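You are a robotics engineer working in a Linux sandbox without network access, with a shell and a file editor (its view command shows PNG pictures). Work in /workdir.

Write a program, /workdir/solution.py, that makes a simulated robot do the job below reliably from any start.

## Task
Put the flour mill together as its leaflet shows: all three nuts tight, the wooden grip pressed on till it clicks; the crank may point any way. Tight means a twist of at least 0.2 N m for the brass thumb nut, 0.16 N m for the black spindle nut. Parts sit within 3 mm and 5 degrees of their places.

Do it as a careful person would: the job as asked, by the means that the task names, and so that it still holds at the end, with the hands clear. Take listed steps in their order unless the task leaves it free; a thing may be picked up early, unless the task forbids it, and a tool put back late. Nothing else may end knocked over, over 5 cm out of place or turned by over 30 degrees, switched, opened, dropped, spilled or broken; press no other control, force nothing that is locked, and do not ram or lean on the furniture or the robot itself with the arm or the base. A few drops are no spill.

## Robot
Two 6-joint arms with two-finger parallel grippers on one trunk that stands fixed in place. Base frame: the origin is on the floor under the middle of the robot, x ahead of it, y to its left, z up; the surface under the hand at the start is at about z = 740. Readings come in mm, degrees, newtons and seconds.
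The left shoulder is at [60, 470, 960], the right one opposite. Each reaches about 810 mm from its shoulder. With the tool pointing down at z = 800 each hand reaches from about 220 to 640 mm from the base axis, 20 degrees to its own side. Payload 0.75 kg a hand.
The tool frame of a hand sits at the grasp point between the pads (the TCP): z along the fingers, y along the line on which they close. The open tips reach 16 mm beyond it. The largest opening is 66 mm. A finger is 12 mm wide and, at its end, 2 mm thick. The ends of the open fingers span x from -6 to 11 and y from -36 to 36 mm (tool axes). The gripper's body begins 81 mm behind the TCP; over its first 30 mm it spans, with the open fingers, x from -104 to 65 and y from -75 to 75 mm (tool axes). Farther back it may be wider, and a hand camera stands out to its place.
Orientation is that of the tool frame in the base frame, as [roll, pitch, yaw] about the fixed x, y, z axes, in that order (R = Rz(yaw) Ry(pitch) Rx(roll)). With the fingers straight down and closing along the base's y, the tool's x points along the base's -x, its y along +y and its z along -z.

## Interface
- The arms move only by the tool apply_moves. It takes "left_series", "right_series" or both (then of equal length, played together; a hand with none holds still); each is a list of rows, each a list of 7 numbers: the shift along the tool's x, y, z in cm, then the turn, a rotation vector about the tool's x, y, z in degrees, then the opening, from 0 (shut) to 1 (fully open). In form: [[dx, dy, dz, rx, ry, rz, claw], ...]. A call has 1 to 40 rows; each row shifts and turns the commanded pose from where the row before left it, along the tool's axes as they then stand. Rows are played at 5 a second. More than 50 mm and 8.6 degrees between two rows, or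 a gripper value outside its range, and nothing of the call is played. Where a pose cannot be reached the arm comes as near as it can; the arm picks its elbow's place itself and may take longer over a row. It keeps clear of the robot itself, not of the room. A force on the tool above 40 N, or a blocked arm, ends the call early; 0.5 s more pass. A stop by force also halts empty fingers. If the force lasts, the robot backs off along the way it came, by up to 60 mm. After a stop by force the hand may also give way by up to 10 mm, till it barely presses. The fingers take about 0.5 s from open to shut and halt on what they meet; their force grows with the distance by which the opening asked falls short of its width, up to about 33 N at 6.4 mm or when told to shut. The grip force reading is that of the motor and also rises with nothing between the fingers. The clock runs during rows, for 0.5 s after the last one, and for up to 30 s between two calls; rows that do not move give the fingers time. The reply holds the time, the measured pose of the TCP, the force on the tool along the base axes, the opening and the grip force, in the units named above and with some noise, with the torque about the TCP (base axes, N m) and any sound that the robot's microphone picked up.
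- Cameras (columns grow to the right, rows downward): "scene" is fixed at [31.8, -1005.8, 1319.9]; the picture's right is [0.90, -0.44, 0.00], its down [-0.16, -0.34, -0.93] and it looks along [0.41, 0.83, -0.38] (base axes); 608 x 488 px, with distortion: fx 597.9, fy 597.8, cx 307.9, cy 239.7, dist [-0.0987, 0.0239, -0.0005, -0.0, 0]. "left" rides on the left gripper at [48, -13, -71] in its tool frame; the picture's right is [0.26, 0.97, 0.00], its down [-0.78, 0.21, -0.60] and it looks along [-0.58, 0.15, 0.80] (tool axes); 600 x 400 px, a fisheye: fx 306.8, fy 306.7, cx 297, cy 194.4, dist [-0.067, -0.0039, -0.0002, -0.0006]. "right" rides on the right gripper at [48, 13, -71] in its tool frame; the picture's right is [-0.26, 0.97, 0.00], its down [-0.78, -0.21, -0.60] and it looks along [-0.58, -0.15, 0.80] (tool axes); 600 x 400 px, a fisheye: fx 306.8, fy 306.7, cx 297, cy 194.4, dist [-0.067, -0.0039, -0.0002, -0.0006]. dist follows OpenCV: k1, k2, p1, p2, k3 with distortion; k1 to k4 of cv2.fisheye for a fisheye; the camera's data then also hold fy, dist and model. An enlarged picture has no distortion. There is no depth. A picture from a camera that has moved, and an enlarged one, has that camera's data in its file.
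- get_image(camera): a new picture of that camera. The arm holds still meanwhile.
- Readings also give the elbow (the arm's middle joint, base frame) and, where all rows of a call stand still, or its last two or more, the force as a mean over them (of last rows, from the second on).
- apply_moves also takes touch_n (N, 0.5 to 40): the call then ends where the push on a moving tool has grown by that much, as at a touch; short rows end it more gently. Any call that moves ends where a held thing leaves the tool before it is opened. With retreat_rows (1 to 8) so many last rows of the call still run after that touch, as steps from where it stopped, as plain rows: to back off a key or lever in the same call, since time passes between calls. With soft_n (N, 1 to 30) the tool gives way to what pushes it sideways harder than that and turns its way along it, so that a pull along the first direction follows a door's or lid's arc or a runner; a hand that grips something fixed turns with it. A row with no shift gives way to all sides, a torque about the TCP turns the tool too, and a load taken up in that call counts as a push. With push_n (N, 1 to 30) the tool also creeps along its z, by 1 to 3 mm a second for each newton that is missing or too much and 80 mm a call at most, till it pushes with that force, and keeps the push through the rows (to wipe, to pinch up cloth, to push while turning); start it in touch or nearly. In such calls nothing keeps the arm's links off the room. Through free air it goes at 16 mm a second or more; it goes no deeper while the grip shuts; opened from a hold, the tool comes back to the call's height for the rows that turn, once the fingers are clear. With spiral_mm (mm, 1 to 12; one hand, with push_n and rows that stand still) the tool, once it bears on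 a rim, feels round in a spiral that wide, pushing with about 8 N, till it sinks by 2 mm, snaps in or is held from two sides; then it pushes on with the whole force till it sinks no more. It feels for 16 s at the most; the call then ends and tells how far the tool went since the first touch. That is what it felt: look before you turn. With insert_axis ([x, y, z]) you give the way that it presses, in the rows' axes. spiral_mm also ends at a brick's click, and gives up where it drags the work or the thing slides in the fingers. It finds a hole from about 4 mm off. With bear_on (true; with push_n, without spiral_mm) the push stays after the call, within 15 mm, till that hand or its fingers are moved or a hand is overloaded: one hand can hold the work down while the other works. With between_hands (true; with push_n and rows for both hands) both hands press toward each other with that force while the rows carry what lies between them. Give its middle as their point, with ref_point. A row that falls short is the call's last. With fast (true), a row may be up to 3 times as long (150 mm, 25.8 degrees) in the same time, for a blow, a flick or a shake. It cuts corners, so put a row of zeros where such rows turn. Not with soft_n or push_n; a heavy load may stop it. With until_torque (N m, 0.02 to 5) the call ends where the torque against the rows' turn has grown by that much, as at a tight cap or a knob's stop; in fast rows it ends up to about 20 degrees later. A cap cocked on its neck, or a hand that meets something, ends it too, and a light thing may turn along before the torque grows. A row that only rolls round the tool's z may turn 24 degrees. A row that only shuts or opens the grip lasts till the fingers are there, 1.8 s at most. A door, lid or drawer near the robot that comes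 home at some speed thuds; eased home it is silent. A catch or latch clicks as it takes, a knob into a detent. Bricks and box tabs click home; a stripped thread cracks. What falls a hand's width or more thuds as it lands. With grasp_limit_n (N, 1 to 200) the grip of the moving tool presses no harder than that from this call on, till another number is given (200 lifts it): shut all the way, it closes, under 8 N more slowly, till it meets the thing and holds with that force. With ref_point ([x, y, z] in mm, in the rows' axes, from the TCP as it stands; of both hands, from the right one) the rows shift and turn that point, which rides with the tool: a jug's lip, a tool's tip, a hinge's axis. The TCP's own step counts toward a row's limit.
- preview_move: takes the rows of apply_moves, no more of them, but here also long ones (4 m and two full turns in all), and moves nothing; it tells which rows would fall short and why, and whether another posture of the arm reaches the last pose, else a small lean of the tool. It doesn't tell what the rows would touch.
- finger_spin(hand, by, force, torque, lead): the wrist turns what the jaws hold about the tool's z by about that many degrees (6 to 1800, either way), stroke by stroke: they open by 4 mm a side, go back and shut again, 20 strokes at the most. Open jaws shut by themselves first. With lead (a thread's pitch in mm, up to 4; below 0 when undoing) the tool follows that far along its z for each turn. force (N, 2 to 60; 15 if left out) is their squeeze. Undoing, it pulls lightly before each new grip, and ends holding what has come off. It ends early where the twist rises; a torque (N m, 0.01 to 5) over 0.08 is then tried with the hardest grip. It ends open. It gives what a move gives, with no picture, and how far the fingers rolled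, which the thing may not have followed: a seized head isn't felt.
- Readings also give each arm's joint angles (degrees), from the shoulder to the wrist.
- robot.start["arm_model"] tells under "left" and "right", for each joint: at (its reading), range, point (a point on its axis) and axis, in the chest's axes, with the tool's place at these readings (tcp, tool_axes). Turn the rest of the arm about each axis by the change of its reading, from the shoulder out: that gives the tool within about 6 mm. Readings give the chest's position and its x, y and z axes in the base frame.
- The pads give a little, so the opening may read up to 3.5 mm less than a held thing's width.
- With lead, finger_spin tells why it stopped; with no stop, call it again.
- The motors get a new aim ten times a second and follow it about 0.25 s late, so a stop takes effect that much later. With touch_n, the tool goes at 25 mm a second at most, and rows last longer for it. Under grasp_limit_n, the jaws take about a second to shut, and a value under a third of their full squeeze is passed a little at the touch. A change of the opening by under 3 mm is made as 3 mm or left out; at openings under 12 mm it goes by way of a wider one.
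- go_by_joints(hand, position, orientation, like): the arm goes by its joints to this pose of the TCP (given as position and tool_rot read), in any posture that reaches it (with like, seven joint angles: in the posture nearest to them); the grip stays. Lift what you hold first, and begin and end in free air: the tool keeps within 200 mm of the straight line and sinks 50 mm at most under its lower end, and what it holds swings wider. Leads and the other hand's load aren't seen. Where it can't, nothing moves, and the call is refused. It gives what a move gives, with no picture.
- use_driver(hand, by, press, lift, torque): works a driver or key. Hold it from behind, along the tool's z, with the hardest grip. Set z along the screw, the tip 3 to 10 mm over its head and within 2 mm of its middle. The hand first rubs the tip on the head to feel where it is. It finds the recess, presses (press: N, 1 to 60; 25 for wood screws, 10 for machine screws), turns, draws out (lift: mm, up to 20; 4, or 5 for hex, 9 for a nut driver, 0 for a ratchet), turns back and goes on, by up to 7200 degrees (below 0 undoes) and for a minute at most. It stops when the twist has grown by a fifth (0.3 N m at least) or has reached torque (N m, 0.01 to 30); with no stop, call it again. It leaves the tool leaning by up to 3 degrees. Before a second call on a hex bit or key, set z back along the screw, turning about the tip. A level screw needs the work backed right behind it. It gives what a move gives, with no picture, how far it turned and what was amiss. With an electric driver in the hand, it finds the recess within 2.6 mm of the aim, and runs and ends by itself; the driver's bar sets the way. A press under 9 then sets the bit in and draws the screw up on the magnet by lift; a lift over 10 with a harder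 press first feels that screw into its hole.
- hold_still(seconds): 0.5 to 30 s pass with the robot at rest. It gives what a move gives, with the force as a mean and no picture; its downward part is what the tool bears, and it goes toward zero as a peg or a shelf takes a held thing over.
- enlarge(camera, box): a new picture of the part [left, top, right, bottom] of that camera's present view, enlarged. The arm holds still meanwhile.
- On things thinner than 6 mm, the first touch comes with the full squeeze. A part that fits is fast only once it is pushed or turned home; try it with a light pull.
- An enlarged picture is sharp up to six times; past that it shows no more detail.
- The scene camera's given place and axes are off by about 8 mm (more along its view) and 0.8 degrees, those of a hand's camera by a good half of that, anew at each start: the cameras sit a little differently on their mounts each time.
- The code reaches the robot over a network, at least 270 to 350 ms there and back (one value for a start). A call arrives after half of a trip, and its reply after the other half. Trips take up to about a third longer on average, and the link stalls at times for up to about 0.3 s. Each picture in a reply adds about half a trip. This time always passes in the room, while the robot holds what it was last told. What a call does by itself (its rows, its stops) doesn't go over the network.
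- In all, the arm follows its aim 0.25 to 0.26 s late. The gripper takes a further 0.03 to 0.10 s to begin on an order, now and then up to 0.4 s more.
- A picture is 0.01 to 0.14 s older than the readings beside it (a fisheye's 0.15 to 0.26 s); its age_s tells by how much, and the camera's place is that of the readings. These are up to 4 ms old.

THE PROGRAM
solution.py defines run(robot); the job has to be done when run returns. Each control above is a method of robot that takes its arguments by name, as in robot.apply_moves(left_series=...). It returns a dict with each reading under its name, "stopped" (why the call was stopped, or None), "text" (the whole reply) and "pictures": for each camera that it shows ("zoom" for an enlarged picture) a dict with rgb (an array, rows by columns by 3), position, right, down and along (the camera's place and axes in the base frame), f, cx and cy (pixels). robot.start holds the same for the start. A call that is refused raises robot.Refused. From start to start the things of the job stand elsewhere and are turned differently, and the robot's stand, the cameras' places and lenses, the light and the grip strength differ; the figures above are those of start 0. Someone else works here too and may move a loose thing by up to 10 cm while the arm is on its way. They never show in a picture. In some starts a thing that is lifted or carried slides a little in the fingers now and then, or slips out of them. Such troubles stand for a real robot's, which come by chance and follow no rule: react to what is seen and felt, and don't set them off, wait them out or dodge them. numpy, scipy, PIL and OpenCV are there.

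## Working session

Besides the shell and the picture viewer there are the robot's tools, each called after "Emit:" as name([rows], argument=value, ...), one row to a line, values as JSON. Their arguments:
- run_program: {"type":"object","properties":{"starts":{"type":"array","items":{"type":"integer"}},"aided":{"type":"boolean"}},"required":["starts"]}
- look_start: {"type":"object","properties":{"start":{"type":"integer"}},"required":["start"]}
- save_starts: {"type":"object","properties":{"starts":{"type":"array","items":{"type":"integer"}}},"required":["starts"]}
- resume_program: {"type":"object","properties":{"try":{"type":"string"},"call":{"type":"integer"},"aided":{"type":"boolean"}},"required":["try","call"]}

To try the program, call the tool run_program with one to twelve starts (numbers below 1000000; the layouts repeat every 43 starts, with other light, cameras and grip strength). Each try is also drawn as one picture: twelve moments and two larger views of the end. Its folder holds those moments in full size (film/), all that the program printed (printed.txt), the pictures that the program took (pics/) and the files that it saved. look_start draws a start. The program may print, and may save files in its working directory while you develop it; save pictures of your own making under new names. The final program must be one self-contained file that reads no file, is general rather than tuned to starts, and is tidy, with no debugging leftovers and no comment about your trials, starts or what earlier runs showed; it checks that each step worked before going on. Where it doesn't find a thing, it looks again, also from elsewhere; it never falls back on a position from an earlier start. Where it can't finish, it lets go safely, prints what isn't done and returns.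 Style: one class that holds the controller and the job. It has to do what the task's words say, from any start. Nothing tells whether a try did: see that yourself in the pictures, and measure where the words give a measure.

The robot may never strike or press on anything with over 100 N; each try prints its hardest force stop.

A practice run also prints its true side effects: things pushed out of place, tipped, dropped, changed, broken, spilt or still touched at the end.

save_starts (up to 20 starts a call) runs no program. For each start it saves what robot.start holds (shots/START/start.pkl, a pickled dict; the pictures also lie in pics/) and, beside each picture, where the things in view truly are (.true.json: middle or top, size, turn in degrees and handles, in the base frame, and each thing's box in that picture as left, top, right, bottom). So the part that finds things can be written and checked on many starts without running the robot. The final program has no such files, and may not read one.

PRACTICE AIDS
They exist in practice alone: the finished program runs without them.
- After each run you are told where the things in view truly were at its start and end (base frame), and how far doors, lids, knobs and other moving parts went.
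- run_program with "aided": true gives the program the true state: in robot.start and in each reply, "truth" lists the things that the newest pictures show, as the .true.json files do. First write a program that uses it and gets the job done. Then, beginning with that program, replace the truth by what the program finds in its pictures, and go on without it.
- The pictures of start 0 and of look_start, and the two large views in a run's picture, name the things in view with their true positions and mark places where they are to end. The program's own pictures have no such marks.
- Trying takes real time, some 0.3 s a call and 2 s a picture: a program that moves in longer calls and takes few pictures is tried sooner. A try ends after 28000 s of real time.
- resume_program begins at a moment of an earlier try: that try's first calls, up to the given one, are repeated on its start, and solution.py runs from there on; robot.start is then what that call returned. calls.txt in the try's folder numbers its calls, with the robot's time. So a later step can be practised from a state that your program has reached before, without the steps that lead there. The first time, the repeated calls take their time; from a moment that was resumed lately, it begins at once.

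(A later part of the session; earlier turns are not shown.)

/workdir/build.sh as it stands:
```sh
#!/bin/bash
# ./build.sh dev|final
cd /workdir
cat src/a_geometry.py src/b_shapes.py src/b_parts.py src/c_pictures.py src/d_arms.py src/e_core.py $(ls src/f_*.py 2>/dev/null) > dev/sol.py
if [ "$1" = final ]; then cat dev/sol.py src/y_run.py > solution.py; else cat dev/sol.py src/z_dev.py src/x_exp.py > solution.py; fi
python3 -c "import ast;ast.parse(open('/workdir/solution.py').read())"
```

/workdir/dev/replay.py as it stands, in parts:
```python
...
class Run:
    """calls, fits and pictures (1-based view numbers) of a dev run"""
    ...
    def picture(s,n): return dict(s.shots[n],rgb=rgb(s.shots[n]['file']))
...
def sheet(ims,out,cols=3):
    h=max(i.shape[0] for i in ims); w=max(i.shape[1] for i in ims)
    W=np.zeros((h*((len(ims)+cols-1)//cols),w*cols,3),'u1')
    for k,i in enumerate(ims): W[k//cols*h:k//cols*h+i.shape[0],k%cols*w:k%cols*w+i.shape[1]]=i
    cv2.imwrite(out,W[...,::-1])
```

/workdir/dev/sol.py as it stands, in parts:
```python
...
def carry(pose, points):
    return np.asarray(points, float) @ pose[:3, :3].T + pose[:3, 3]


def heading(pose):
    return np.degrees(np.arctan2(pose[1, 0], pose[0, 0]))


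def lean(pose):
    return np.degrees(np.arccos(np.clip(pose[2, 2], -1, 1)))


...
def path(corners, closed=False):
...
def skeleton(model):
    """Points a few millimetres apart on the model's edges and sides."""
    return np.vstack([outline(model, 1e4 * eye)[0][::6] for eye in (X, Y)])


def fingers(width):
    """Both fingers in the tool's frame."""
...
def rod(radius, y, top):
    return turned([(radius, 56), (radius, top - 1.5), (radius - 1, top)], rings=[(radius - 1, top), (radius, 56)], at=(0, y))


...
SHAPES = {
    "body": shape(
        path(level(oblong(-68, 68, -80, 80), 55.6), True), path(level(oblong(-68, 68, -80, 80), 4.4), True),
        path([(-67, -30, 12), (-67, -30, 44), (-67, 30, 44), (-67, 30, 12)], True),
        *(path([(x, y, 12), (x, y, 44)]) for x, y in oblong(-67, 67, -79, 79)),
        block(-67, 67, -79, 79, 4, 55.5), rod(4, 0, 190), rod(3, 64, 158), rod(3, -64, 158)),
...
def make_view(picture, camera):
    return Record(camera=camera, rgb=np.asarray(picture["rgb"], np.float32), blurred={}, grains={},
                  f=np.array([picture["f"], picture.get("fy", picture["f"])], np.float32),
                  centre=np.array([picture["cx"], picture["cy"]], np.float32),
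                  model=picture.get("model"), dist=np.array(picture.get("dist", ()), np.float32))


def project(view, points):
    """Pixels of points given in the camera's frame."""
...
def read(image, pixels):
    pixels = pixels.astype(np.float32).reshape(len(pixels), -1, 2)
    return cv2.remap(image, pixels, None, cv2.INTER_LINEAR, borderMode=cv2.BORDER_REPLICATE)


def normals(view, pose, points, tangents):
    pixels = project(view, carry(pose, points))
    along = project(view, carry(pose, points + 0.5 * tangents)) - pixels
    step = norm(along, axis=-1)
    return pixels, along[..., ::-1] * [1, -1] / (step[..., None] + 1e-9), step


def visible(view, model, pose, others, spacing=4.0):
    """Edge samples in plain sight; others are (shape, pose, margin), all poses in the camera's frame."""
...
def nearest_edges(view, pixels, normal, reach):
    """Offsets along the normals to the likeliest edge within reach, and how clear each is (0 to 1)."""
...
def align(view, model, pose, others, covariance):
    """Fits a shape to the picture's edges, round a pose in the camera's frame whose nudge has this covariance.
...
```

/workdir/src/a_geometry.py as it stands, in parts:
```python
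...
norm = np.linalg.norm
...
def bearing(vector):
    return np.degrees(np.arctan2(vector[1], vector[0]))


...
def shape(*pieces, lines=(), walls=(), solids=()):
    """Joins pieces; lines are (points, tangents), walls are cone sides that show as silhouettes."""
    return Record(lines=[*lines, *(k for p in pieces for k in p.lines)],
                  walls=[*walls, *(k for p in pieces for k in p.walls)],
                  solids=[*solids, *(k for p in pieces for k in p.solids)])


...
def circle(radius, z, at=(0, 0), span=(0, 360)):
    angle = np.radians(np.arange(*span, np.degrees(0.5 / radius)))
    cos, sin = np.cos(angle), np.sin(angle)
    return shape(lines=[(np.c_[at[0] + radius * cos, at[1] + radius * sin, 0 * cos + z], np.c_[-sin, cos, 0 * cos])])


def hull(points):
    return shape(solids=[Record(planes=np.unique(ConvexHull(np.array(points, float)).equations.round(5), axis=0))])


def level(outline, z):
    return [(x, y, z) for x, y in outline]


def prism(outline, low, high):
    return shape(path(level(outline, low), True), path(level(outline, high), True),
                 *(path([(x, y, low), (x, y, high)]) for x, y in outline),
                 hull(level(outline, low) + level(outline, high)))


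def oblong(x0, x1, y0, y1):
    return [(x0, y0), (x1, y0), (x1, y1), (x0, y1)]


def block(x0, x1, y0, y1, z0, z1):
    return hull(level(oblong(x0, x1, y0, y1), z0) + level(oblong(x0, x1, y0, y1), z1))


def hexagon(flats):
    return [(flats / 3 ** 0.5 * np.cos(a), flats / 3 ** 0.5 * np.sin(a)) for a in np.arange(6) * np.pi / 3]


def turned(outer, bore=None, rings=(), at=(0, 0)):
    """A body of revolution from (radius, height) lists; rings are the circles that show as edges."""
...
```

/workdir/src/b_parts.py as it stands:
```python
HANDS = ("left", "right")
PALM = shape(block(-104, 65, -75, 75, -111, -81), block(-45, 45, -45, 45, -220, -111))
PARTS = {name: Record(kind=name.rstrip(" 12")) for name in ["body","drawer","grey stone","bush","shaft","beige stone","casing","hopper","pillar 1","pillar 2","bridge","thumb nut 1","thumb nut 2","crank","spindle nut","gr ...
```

```bash
cd /workdir; tail -3 runs/014_start0/log.txt; grep -c " ok " runs/014_start0/log.txt; grep " ok " runs/014_start0/log.txt | awk '$0~/u[3-9]\./' | head -8
cat > dev/part.py <<'E'
import sys; sys.path.insert(0,'/workdir/dev')
from replay import *; from sol import *
def crop(v,model,pose,others,size=490,draw=True):
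    px=project(v,carry(pose,skeleton(model))); c=(px.min(0)+px.max(0))/2; k=size/(np.ptp(px,axis=0).max()*1.15)
    M=np.array([[-k,0,size/2+k*c[0]],[0,-k,size/2+k*c[1]]])
    im=cv2.warpAffine((255*(v.rgb/255)**.8).astype('u1'),M,(size,size),flags=cv2.INTER_CUBIC)
    if draw:
        P,T=visible(v,model,pose,others,7/k)
        for u,w in (project(v,carry(pose,P))@M[:,:2].T+M[:,2]).round().astype(int):
            if 0<u<size-1 and 0<w<size-1: im[w,u]=im[w+1,u]=(0,255,0)
    return im
if __name__=='__main__':
    R=Run('014_start0'); ims=[]
    for name in sys.argv[1:]:
        model=SHAPES[name.rstrip(' 12')]
        for f in [f for f in R.fits if f['name']==name and not f['took'] and f['view']%2==0 and f['view']>2 or f['name']==name and 0]:
            pass
        F=[f for f in R.fits if f['name']==name and sum(g['view']==f['view'] for g in R.fits)==1]
        for f in F:
            v=make_view(R.picture(f['view']),f['camera']); others=[(fingers(66),f['world'][f['camera'].split()[0]],1)]
            fit=align(v,model,f['before'],others,f['cov']); W=f['cam']@fit.pose
            ims.append(crop(v,model,fit.pose,others)); print(name,f['view'],round(fit.score,2),W[:3,3].round(1),round(heading(W),1),round(lean(W),1))
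    sheet(ims,'/tmp/a.png',3)
E
python3 dev/part.py shaft hopper crank
```

```text
left flaws [-0.67  0.18  0.07  2.89  0.08  0.22 -0.63  6.21  0.67  0.65  0.18  0.34  1.71  0.    0.03  0.   -0.   -0.    0.  ] mount [-4.61 -0.14  0.39 -0.86 -0.49  0.05]
right flaws [-0.42  0.53 -0.34  1.23  2.08 -1.92  4.63 -1.23  1.25  0.46 -0.32  3.42 -0.55  0.01 -0.01  0.01 -0.    0.    0.  ] mount [ 2.09  2.07  2.17 -0.23 -0.38  0.23]
cpu 13.096494279
168
   v019 left  body          ok  0.91 n  33 u4.7 [ 0.7  0.2 -1.2  0.2 -0.   0.1] 0.0s
   v046 right bridge        ok  0.76 n 137 u4.1 [-5.6 -1.   2.8  0.1 -0.8  0.2] 0.0s
   v061 right body          ok  0.67 n 240 u3.9 [-0.5 -0.1 -1.4 -0.3 -0.   0.1] 0.0s
   v071 right body          ok  0.88 n  63 u3.8 [-1.   0.2  1.   0.1  0.1 -0. ] 0.0s
   v075 right body          ok  0.64 n 266 u3.6 [-1.1 -0.4 -0.5 -0.1  0.1  0.2] 0.0s
   v079 right body          ok  0.68 n 154 u3.8 [ 1.7  0.8 -1.6 -0.2 -0.1 -0.1] 0.0s
   v083 right body          ok  0.61 n 169 u3.5 [ 1.4  0.4 -0.8 -0.1 -0.  -0.2] 0.0s
   v087 right spindle nut   ok  0.78 n  96 u3.1 [-0.6 -0.8  0.4 -0.  -0.   0. ] 0.0s
shaft 4 0.75 [665.6 195.3 750.4] 0.2 0.1
shaft 18 0.56 [665.3 194.7 750.4] 0.1 0.1
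shaft 32 0.64 [665.6 195.8 750.2] -0.2 0.1
hopper 6 0.95 [637.3 322.8 751.2] 0.1 0.2
hopper 20 0.89 [635.9 322.4 750. ] 0.1 0.1
hopper 34 0.88 [637.1 323.4 750.4] 0.1 0.1
crank 50 0.48 [ 560.1 -240.2  750. ] -0.8 0.0
crank 64 0.62 [ 558.8 -241.3  749.8] -0.7 0.0
crank 78 0.43 [ 558.5 -240.9  749.6] -1.0 0.1
```

View /tmp/a.png

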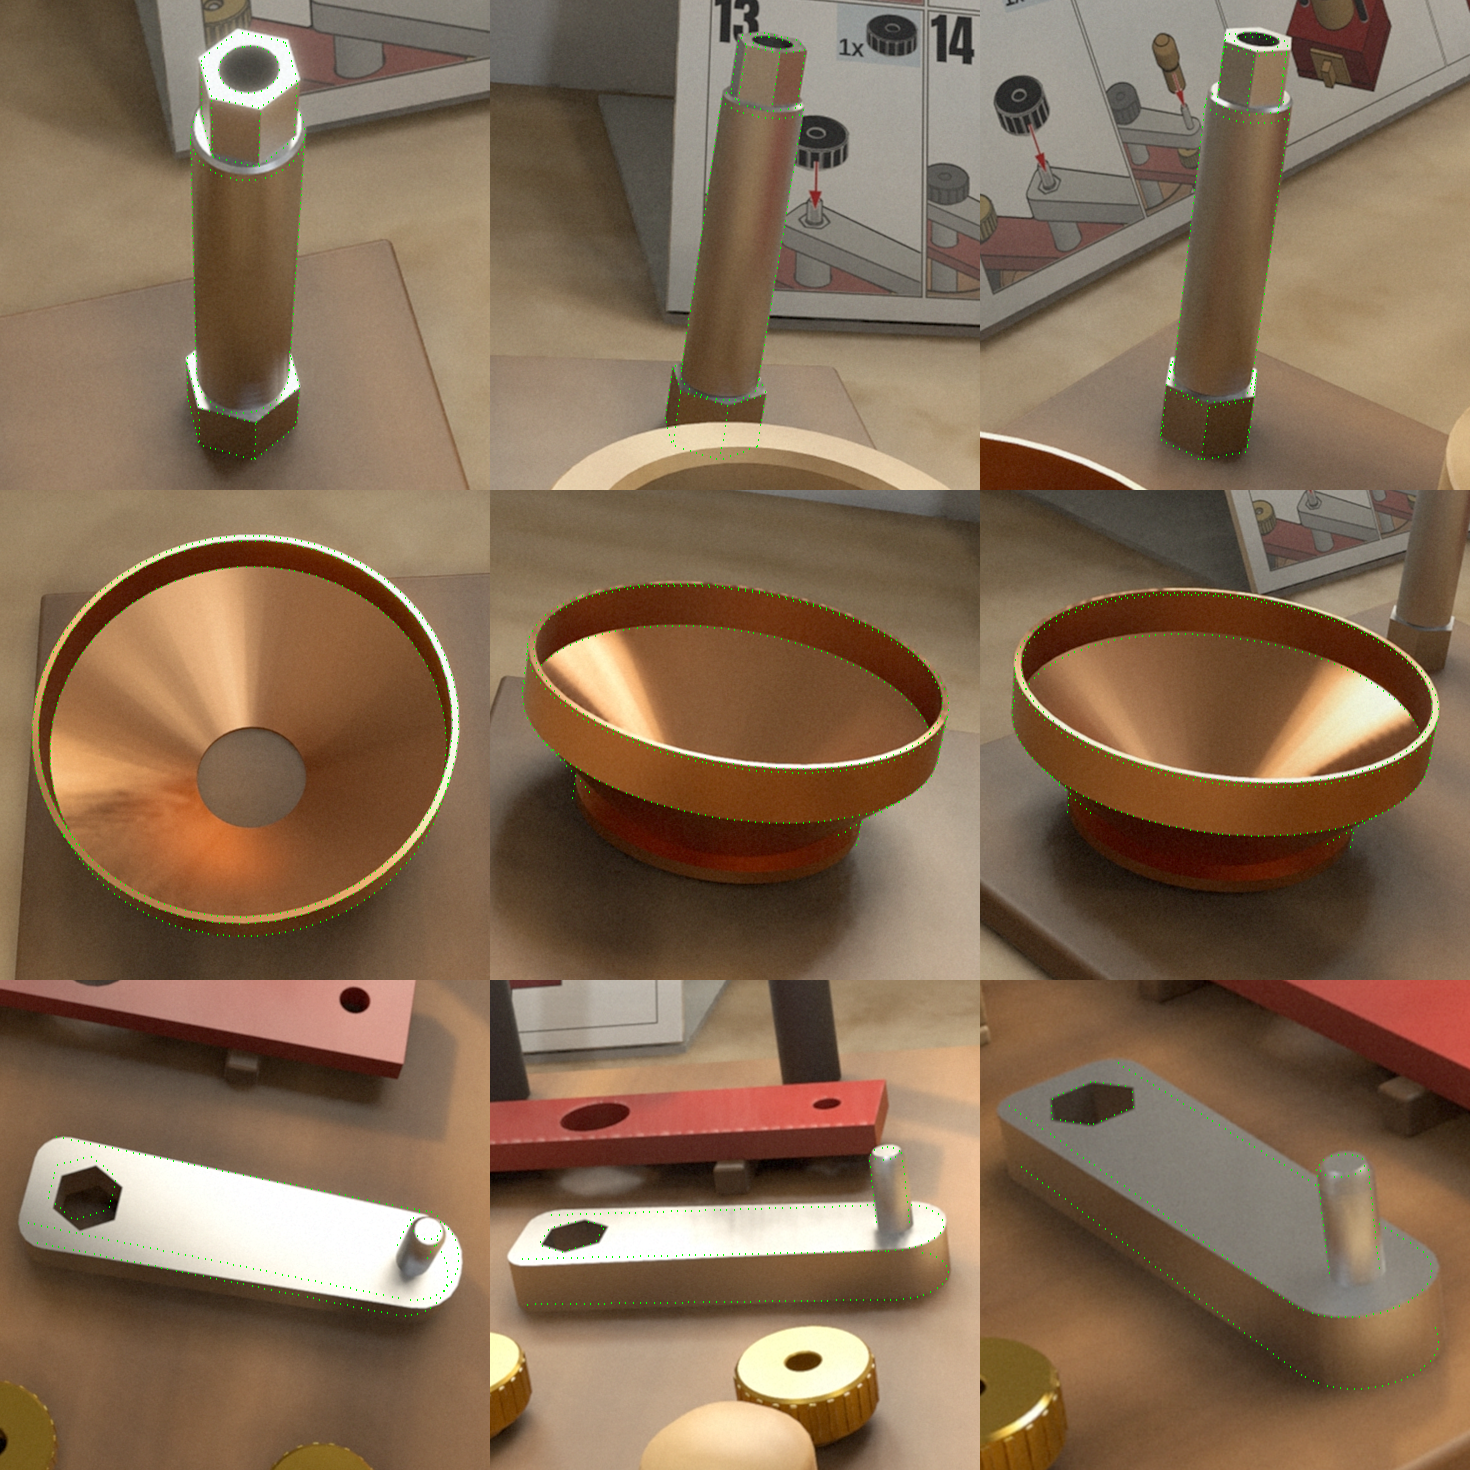

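```bash
cd /workdir; python3 dev/part.py drawer grip body >/dev/null; cp /tmp/a.png /tmp/b.png; sed -i 's/size=490/size=int(os.environ.get("S",490))/; s/sheet(ims,.\/tmp\/a.png.,3)/sheet(ims,"\/tmp\/a.png",int(os.environ.get("C",3)))/' dev/part.py; S=260 C=6 python3 dev/part.py "grey stone" "beige stone" bush casing "thumb nut 1" "spindle nut" "pillar 1" bridge | awk '{printf "%s; ", $0}'
```

```text
grey stone 8 0.67 [449.5 210.4 750. ] -0.0 0.1; grey stone 22 0.6 [449.  210.5 750. ] -0.0 0.0; grey stone 36 0.52 [449.6 210.4 749.9] -0.0 0.0; beige stone 10 0.77 [449.4 320.8 750.2] 0.1 0.0; beige stone 24 0.56 [449.8 320.7 749.5] 0.1 0.0; beige stone 38 0.55 [450.  320.2 749.5] 0.2 0.0; bush 12 0.96 [530.  340.9 750.2] 0.0 0.1; bush 26 0.91 [529.5 340.9 750. ] 0.1 0.0; bush 40 0.91 [530.  341.3 750.4] 0.0 0.0; casing 14 0.89 [559.9 207.9 750.8] 0.1 0.1; casing 28 0.94 [560.2 207.9 750.6] 0.1 0.1; casing 42 0.89 [560.3 207.9 750.8] 0.1 0.1; thumb nut 1 54 0.87 [ 499.5 -234.9  750. ] -0.0 0.0; thumb nut 1 68 0.8 [ 500.2 -235.1  750. ] 0.0 0.0; thumb nut 1 82 0.77 [ 499.9 -234.2  750.1] -0.0 0.0; spindle nut 56 0.82 [ 439.6 -234.6  750.2] -0.0 0.0; spindle nut 70 0.83 [ 439.7 -234.9  750.1] -0.0 0.0; spindle nut 84 0.78 [ 439.7 -234.8  750.5] -0.0 0.0; pillar 1 58 0.9 [ 677.3 -180.1  749.5] -0.0 0.2; pillar 1 72 0.81 [ 677.5 -180.1  750.1] 0.1 0.0; pillar 1 86 0.87 [ 677.2 -180.3  750.1] 0.1 0.0; bridge 60 0.92 [ 619.8 -230.4  758. ] -0.0 0.0; bridge 74 0.9 [ 619.7 -230.6  758.1] -0.1 0.1; bridge 88 0.9 [ 619.9 -230.6  758.1] -0.1 0.1; 
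```

View /tmp/b.png

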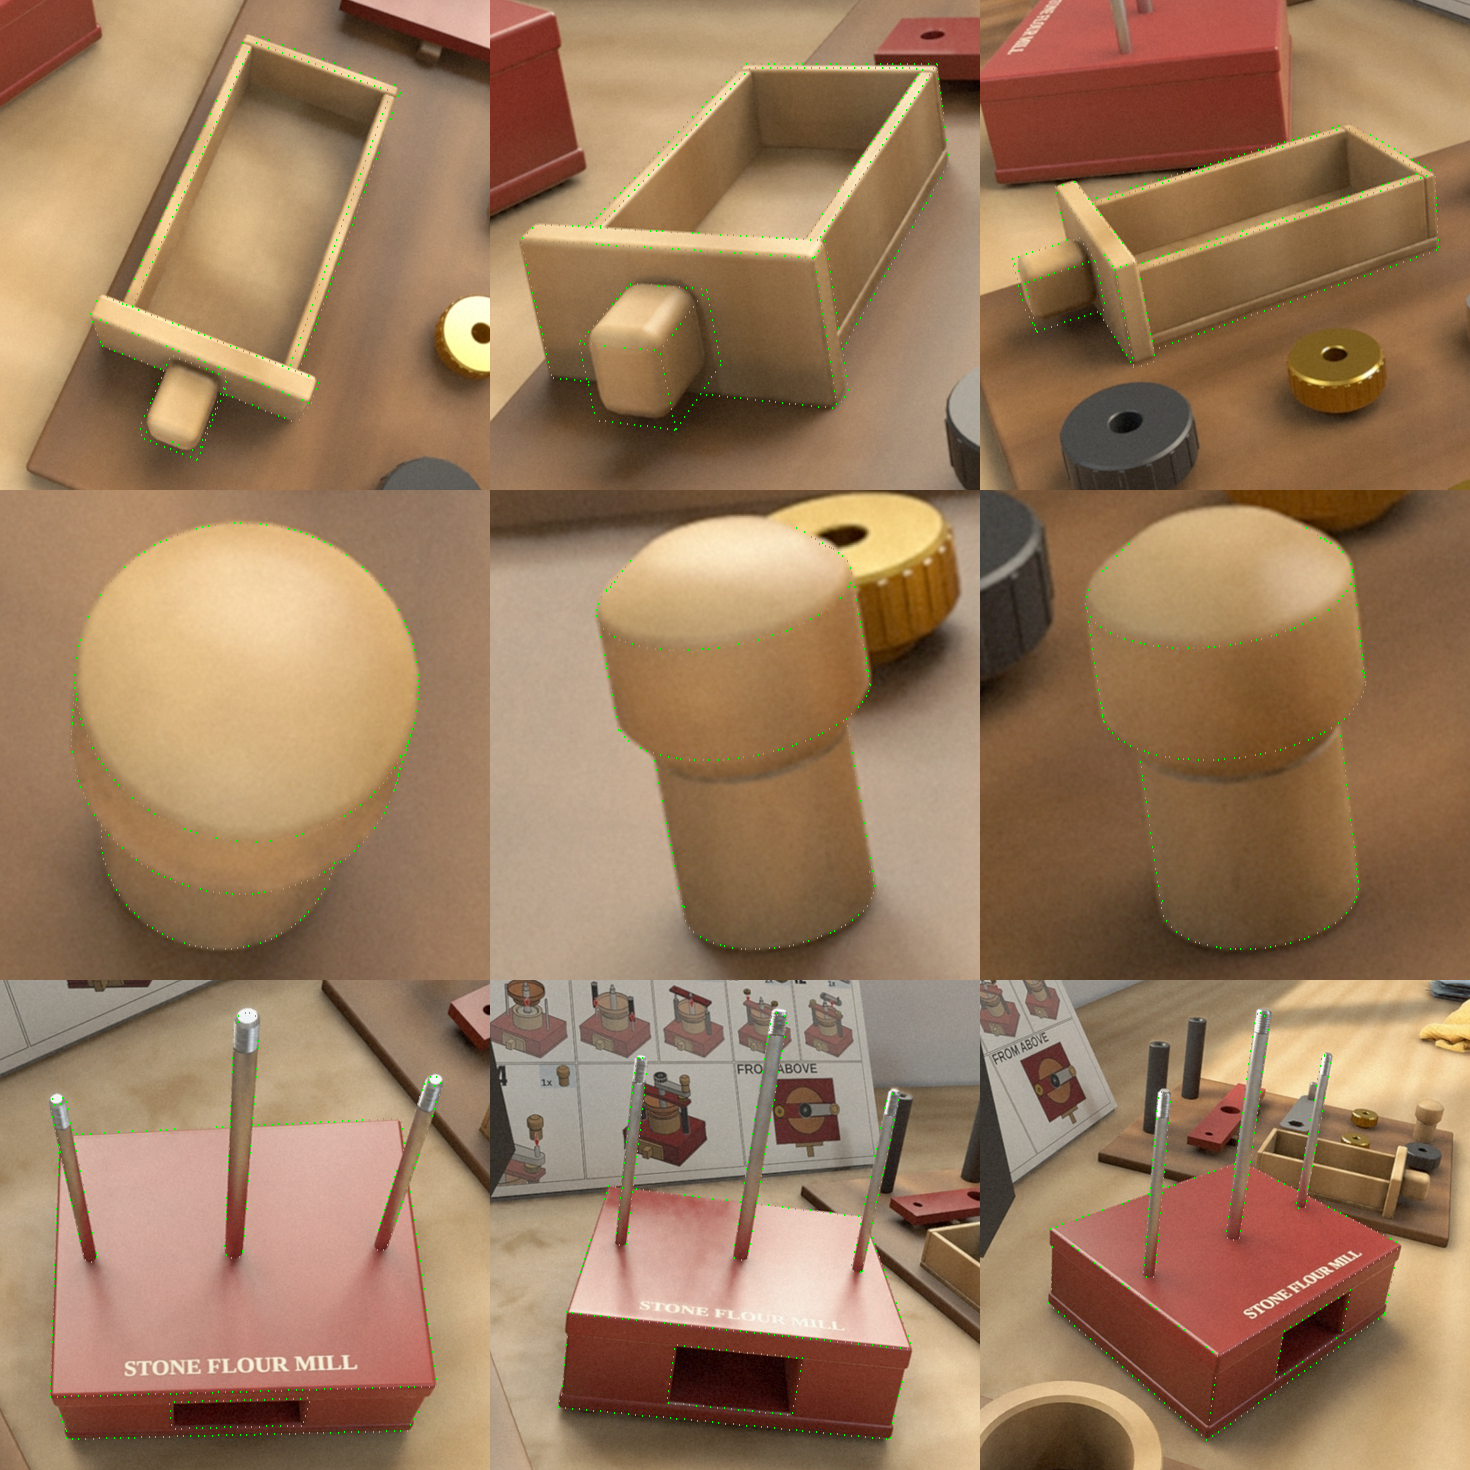

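View /tmp/a.png

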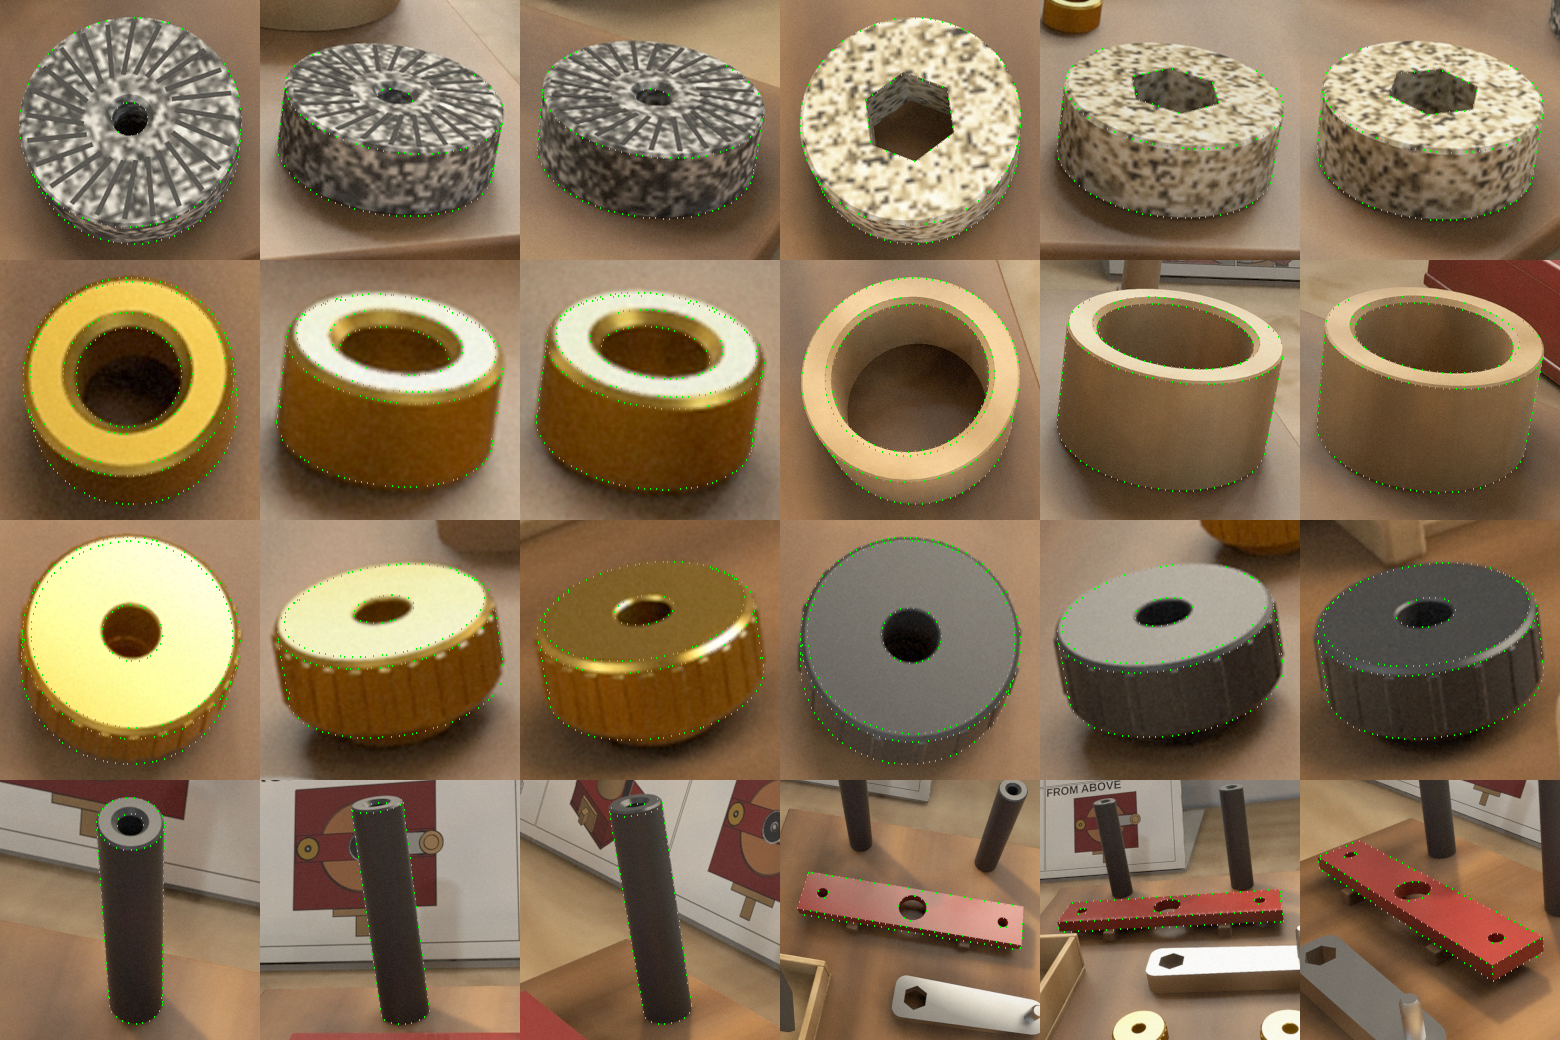

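```bash
cd /workdir; python3 - <<'E'
s=open('src/a_geometry.py').read()
s=s.replace('''def hexagon(flats):''','''def rounded(corners, radii):
    """A convex outline, given anticlockwise, with its corners rounded."""
    corners, points = np.array(corners, float), []
    for before, corner, after, radius in zip(np.roll(corners, 1, 0), corners, np.roll(corners, -1, 0), radii):
        back, on = (before - corner) / norm(before - corner), (after - corner) / norm(after - corner)
        centre = corner + radius * (back + on) / np.sqrt(1 - (back @ on) ** 2)
        first = np.radians(bearing(-back) - 90)
        points += [centre + radius * np.array([np.cos(a), np.sin(a)])
                   for a in np.linspace(first, first + np.arccos(-back @ on), 7)]
    return points


def hexagon(flats):''')
open('src/a_geometry.py','w').write(s)
E
./build.sh dev
cat > dev/dims.py <<'E'
import sys; sys.path.insert(0,'/workdir/dev')
from part import *
def crank(w0,w1,e0,e1,r0,r1,t,af,pr,pa,pb):
    edge=rounded([(-w1,-e1),(w1,-e1),(w0,e0),(-w0,e0)],[r1,r1,r0,r0])
    return shape(path(level(edge,t),True),path(level(edge,0.2),True),hull(level(edge[::3],0)+level(edge[::3],t)),path(level(hexagon(af),t),True),
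                 turned([(pa,t),(pb,29),(pb-.8,30)],rings=[(pb-.8,30)],at=(0,-pr)))
def drawer(px0,px1,pw,ph,bw,bh,bx,wall,kw,kz0,kz1,z0):
    return shape(prism(oblong(px0,px1,-pw,pw),.3,ph),
        path([(px1,-bw,bh),(bx,-bw,bh),(bx,bw,bh),(px1,bw,bh)]),path([(px1,wall-bw,bh),(bx-wall,wall-bw,bh),(bx-wall,bw-wall,bh),(px1,bw-wall,bh)]),
        path([(px1,-bw,z0),(bx,-bw,z0),(bx,bw,z0),(px1,bw,z0)]),*(path([(bx,y,z0),(bx,y,bh)]) for y in(-bw,bw)),
        block(px1,bx,-bw,wall-bw,0,bh),block(px1,bx,bw-wall,bw,0,bh),block(bx-wall,bx,-bw,bw,0,bh),block(px1,bx,-bw,bw,0,3),
        *(path([(-65,y,z),(px0-2,y,z)]) for y in(-kw,kw) for z in (kz0,kz1)),block(-68,px0,-kw,kw,kz0,kz1))
M={'crank':(crank,dict(w0=14.5,w1=10,e0=12,e1=85,r0=7,r1=8,t=12,af=14,pr=76,pa=4,pb=3.5)),
'drawer':(drawer,dict(px0=-45,px1=-38,pw=34,ph=35,bw=28,bh=29,bx=68,wall=3,kw=6.5,kz0=10,kz1=26,z0=.3)),
'shaft':(lambda a,h,s,r,b,bore:shape(prism(hexagon(a),0,h),prism(hexagon(b),s,96),turned([(r,h),(r,s-.8),(r-.8,s)],rings=[(r,s-.8),(bore,96)])),dict(a=20,h=14,s=84,r=9,b=13,bore=4.5)),
'hopper':(lambda ri,z1,z2,rh,zh,rf,zf:turned([(rf,0),(rf,zf),(51,z1),(51,41)],[(rh,0),(rh,zh),(ri,z2),(ri,41)],[(51,41),(ri,41),(51,z1),(ri,z2),(rh,zh),(rf,0)]),dict(ri=49.3,z1=29,z2=29,rh=13,zh=5,rf=36,zf=4)),
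'casing':(lambda a,b,c,d:turned([(40,0),(40,d)],[(a,0),(a,c),(b,42)],[(40,0.2),(40,d),(b,42),(a,c)]),dict(a=29,b=31,c=40,d=41.7)),
'grey stone':(lambda r,a,b,h,hz:turned([(r,0),(r,18)],[(h,0),(h,18)],[(r,a),(r,b),(h,hz)]),dict(r=28,a=.5,b=17.5,h=4.5,hz=17)),
'beige stone':(lambda r,a,b,af:shape(turned([(r,0),(r,20)],[(11,0),(11,20)],[(r,a),(r,b)]),path(level(hexagon(af),20),True)),dict(r=28,a=.5,b=19.5,af=21)),
'bush':(lambda r,c,a,b,d:turned([(r,0),(r,9-c),(r-c,9)],[(a,0),(a,9)],[(r,c),(r,9-c),(r-c,9),(b,9),(a,d)]),dict(r=9,c=.7,a=4.5,b=5.5,d=8)),
'thumb nut 1':(lambda r,s,t,c,b:turned([(7,0),(7,s-.01),(r,s),(r,14-c),(t,14)],[(b,0),(b,14)],[(r,s),(r,14-c),(t,14),(b,14)]),dict(r=13,s=4,t=12,c=1,b=3.6)),
'spindle nut':(lambda r,s,t,c,b:turned([(9,0),(9,s-.01),(r,s),(r,17-c),(t,17)],[(b,0),(b,17)],[(r,s),(r,17-c),(t,17),(b,17)]),dict(r=17,s=5,t=16,c=1,b=4.6)),
'pillar 1':(lambda r,c,b,d:turned([(r,0),(r,82-c)],[(b,0),(b,82)],[(r,c),(r,82-c),(b,d)]),dict(r=9,c=.7,b=3.5,d=81)),
'bridge':(lambda w,l,t,c,h,y:shape(prism(oblong(-w,w,-l,l),0,t),circle(c,t),circle(h,t,(0,y)),circle(h,t,(0,-y))),dict(w=15,l=78,t=8,c=10,h=3.9,y=64)),
'grip':(lambda a,s,r,t,u:turned([(a,0),(a,s-3),(r,s),(r,t),(u,38),(3,40)],rings=[(a,0.2),(r,s),(r,t)]),dict(a=10,s=23,r=13,t=35,u=9)),
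'body':(lambda x,y,t,b,tw,t0,t1,sp,sr,ry,top,rt:shape(path(level(oblong(-x,x,-y,y),t),True),path(level(oblong(-x,x,-y,y),b),True),path([(-67,-tw,t0),(-67,-tw,t1),(-67,tw,t1),(-67,tw,t0)],True),block(-67,67,-79,79,4,55),rod(sp,0,top),rod(sr,ry,rt),rod(sr,-ry,rt)),
   dict(x=68,y=80,t=55.6,b=4.4,tw=30,t0=12,t1=44,sp=4,sr=3,ry=64,top=190,rt=158))}
R=Run('014_start0')
for name in sys.argv[1:] or M:
    make,p=M[name]; F=[f for f in R.fits if f['name']==name and sum(g['view']==f['view'] for g in R.fits)==1]
    V=[make_view(R.picture(f['view']),f['camera']) for f in F]; O=[[(fingers(66),f['world'][f['camera'].split()[0]],1)]+[(SHAPES[n.rstrip(' 12')],T,0) for n,T in f['world'].items() if n in('casing','thumb nut 1') and n!=name] for f in F]
    def cost(p,sig):
        m=make(**p); c=0
        for v,T,o in zip(V,poses,O):
            P,G=visible(v,m,T,o,3); px,n,_=normals(v,T,P,G); k=v.f[0]/norm(T[:3,3]); s=max(sig*k,1.2)
            off,cl=nearest_edges(v,px,n,max(3,2.5*s)); c+=(cl**2*np.exp(-.5*(off/s)**2)).mean()
        return c/len(V)
    for step,sig in((.8,.7),(.4,.4),(.2,.25),(.1,.2),(.1,.2)):
        poses=[align(v,make(**p),f['before'],o,f['cov']+np.diag([.3]*3+[0]*3)**2).pose for v,f,o in zip(V,F,O)]; best=cost(p,sig)
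        for k in p:
            for d in(step,-step):
                for _ in range(4):
                    q=dict(p); q[k]+=d
                    try: c=cost(q,sig)
                    except Exception: break
                    if c>best+3e-4: best,p=c,q
                    else: break
    print(name,'%.2f'%best,{k:round(v,1) for k,v in p.items()},[(f['cam']@T)[:3,3].round(1).tolist() for f,T in zip(F,poses)][0],flush=True)
E
(python3 dev/dims.py crank shaft casing "grey stone" "beige stone" bush "pillar 1" grip & python3 dev/dims.py drawer hopper "thumb nut 1" "spindle nut" bridge body; wait)
```

```text
crank 0.55 {'w0': 14.5, 'w1': 10.4, 'e0': 13.9, 'e1': 86.4, 'r0': 7.5, 'r1': 9.8, 't': 12.1, 'af': 14.2, 'pr': 76, 'pa': 3.9, 'pb': 3.8} [558.1, -241.7, 749.6]
drawer 0.62 {'px0': -45.3, 'px1': -38, 'pw': 34.0, 'ph': 34.8, 'bw': 27.8, 'bh': 28.1, 'bx': 68, 'wall': 3.6, 'kw': 7.8, 'kz0': 10.8, 'kz1': 26.2, 'z0': 0.2} [500.0, -154.8, 749.3]
shaft 0.67 {'a': 20.2, 'h': 13.9, 's': 84, 'r': 9, 'b': 13.8, 'bore': 4.4} [665.7, 195.3, 750.6]
casing 0.65 {'a': 29.2, 'b': 31.4, 'c': 40.1, 'd': 42.0} [559.9, 208.0, 750.2]
hopper 0.67 {'ri': 49.3, 'z1': 28.0, 'z2': 28.9, 'rh': 13.4, 'zh': 5, 'rf': 31.9, 'zf': 5.0} [637.2, 322.8, 751.7]
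grey stone 0.55 {'r': 28, 'a': 0.9, 'b': 17.5, 'h': 4.5, 'hz': 16.8} [449.4, 210.4, 750.2]
thumb nut 1 0.61 {'r': 13, 's': 4.5, 't': 12.3, 'c': 0.8, 'b': 3.6} [499.8, -234.7, 749.8]
beige stone 0.68 {'r': 28, 'a': 0.6, 'b': 18.7, 'af': 21.2} [449.4, 320.9, 750.6]
spindle nut 0.57 {'r': 16.5, 's': 4.8, 't': 16.5, 'c': -0.0, 'b': 4.5} [439.8, -234.8, 749.8]
bush 0.74 {'r': 9.1, 'c': 0.7, 'a': 4.5, 'b': 5.5, 'd': 8} [530.2, 341.0, 749.9]
pillar 1 0.65 {'r': 9, 'c': 0.5, 'b': 3.5, 'd': 80.6} [677.3, -180.1, 749.1]
bridge 0.73 {'w': 15, 'l': 78, 't': 8, 'c': 9.6, 'h': 3.6, 'y': 64} [619.8, -230.3, 758.0]
grip 0.45 {'a': 10, 's': 23.4, 'r': 13, 't': 35.8, 'u': 10.2} [440.2, -304.8, 748.7]
body 0.65 {'x': 67.6, 'y': 80.1, 't': 55.5, 'b': 4.2, 'tw': 29.2, 't0': 12.6, 't1': 42.8, 'sp': 4, 'sr': 3, 'ry': 64.4, 'top': 191.8, 'rt': 159.2} [543.0, 31.2, 739.0]
```

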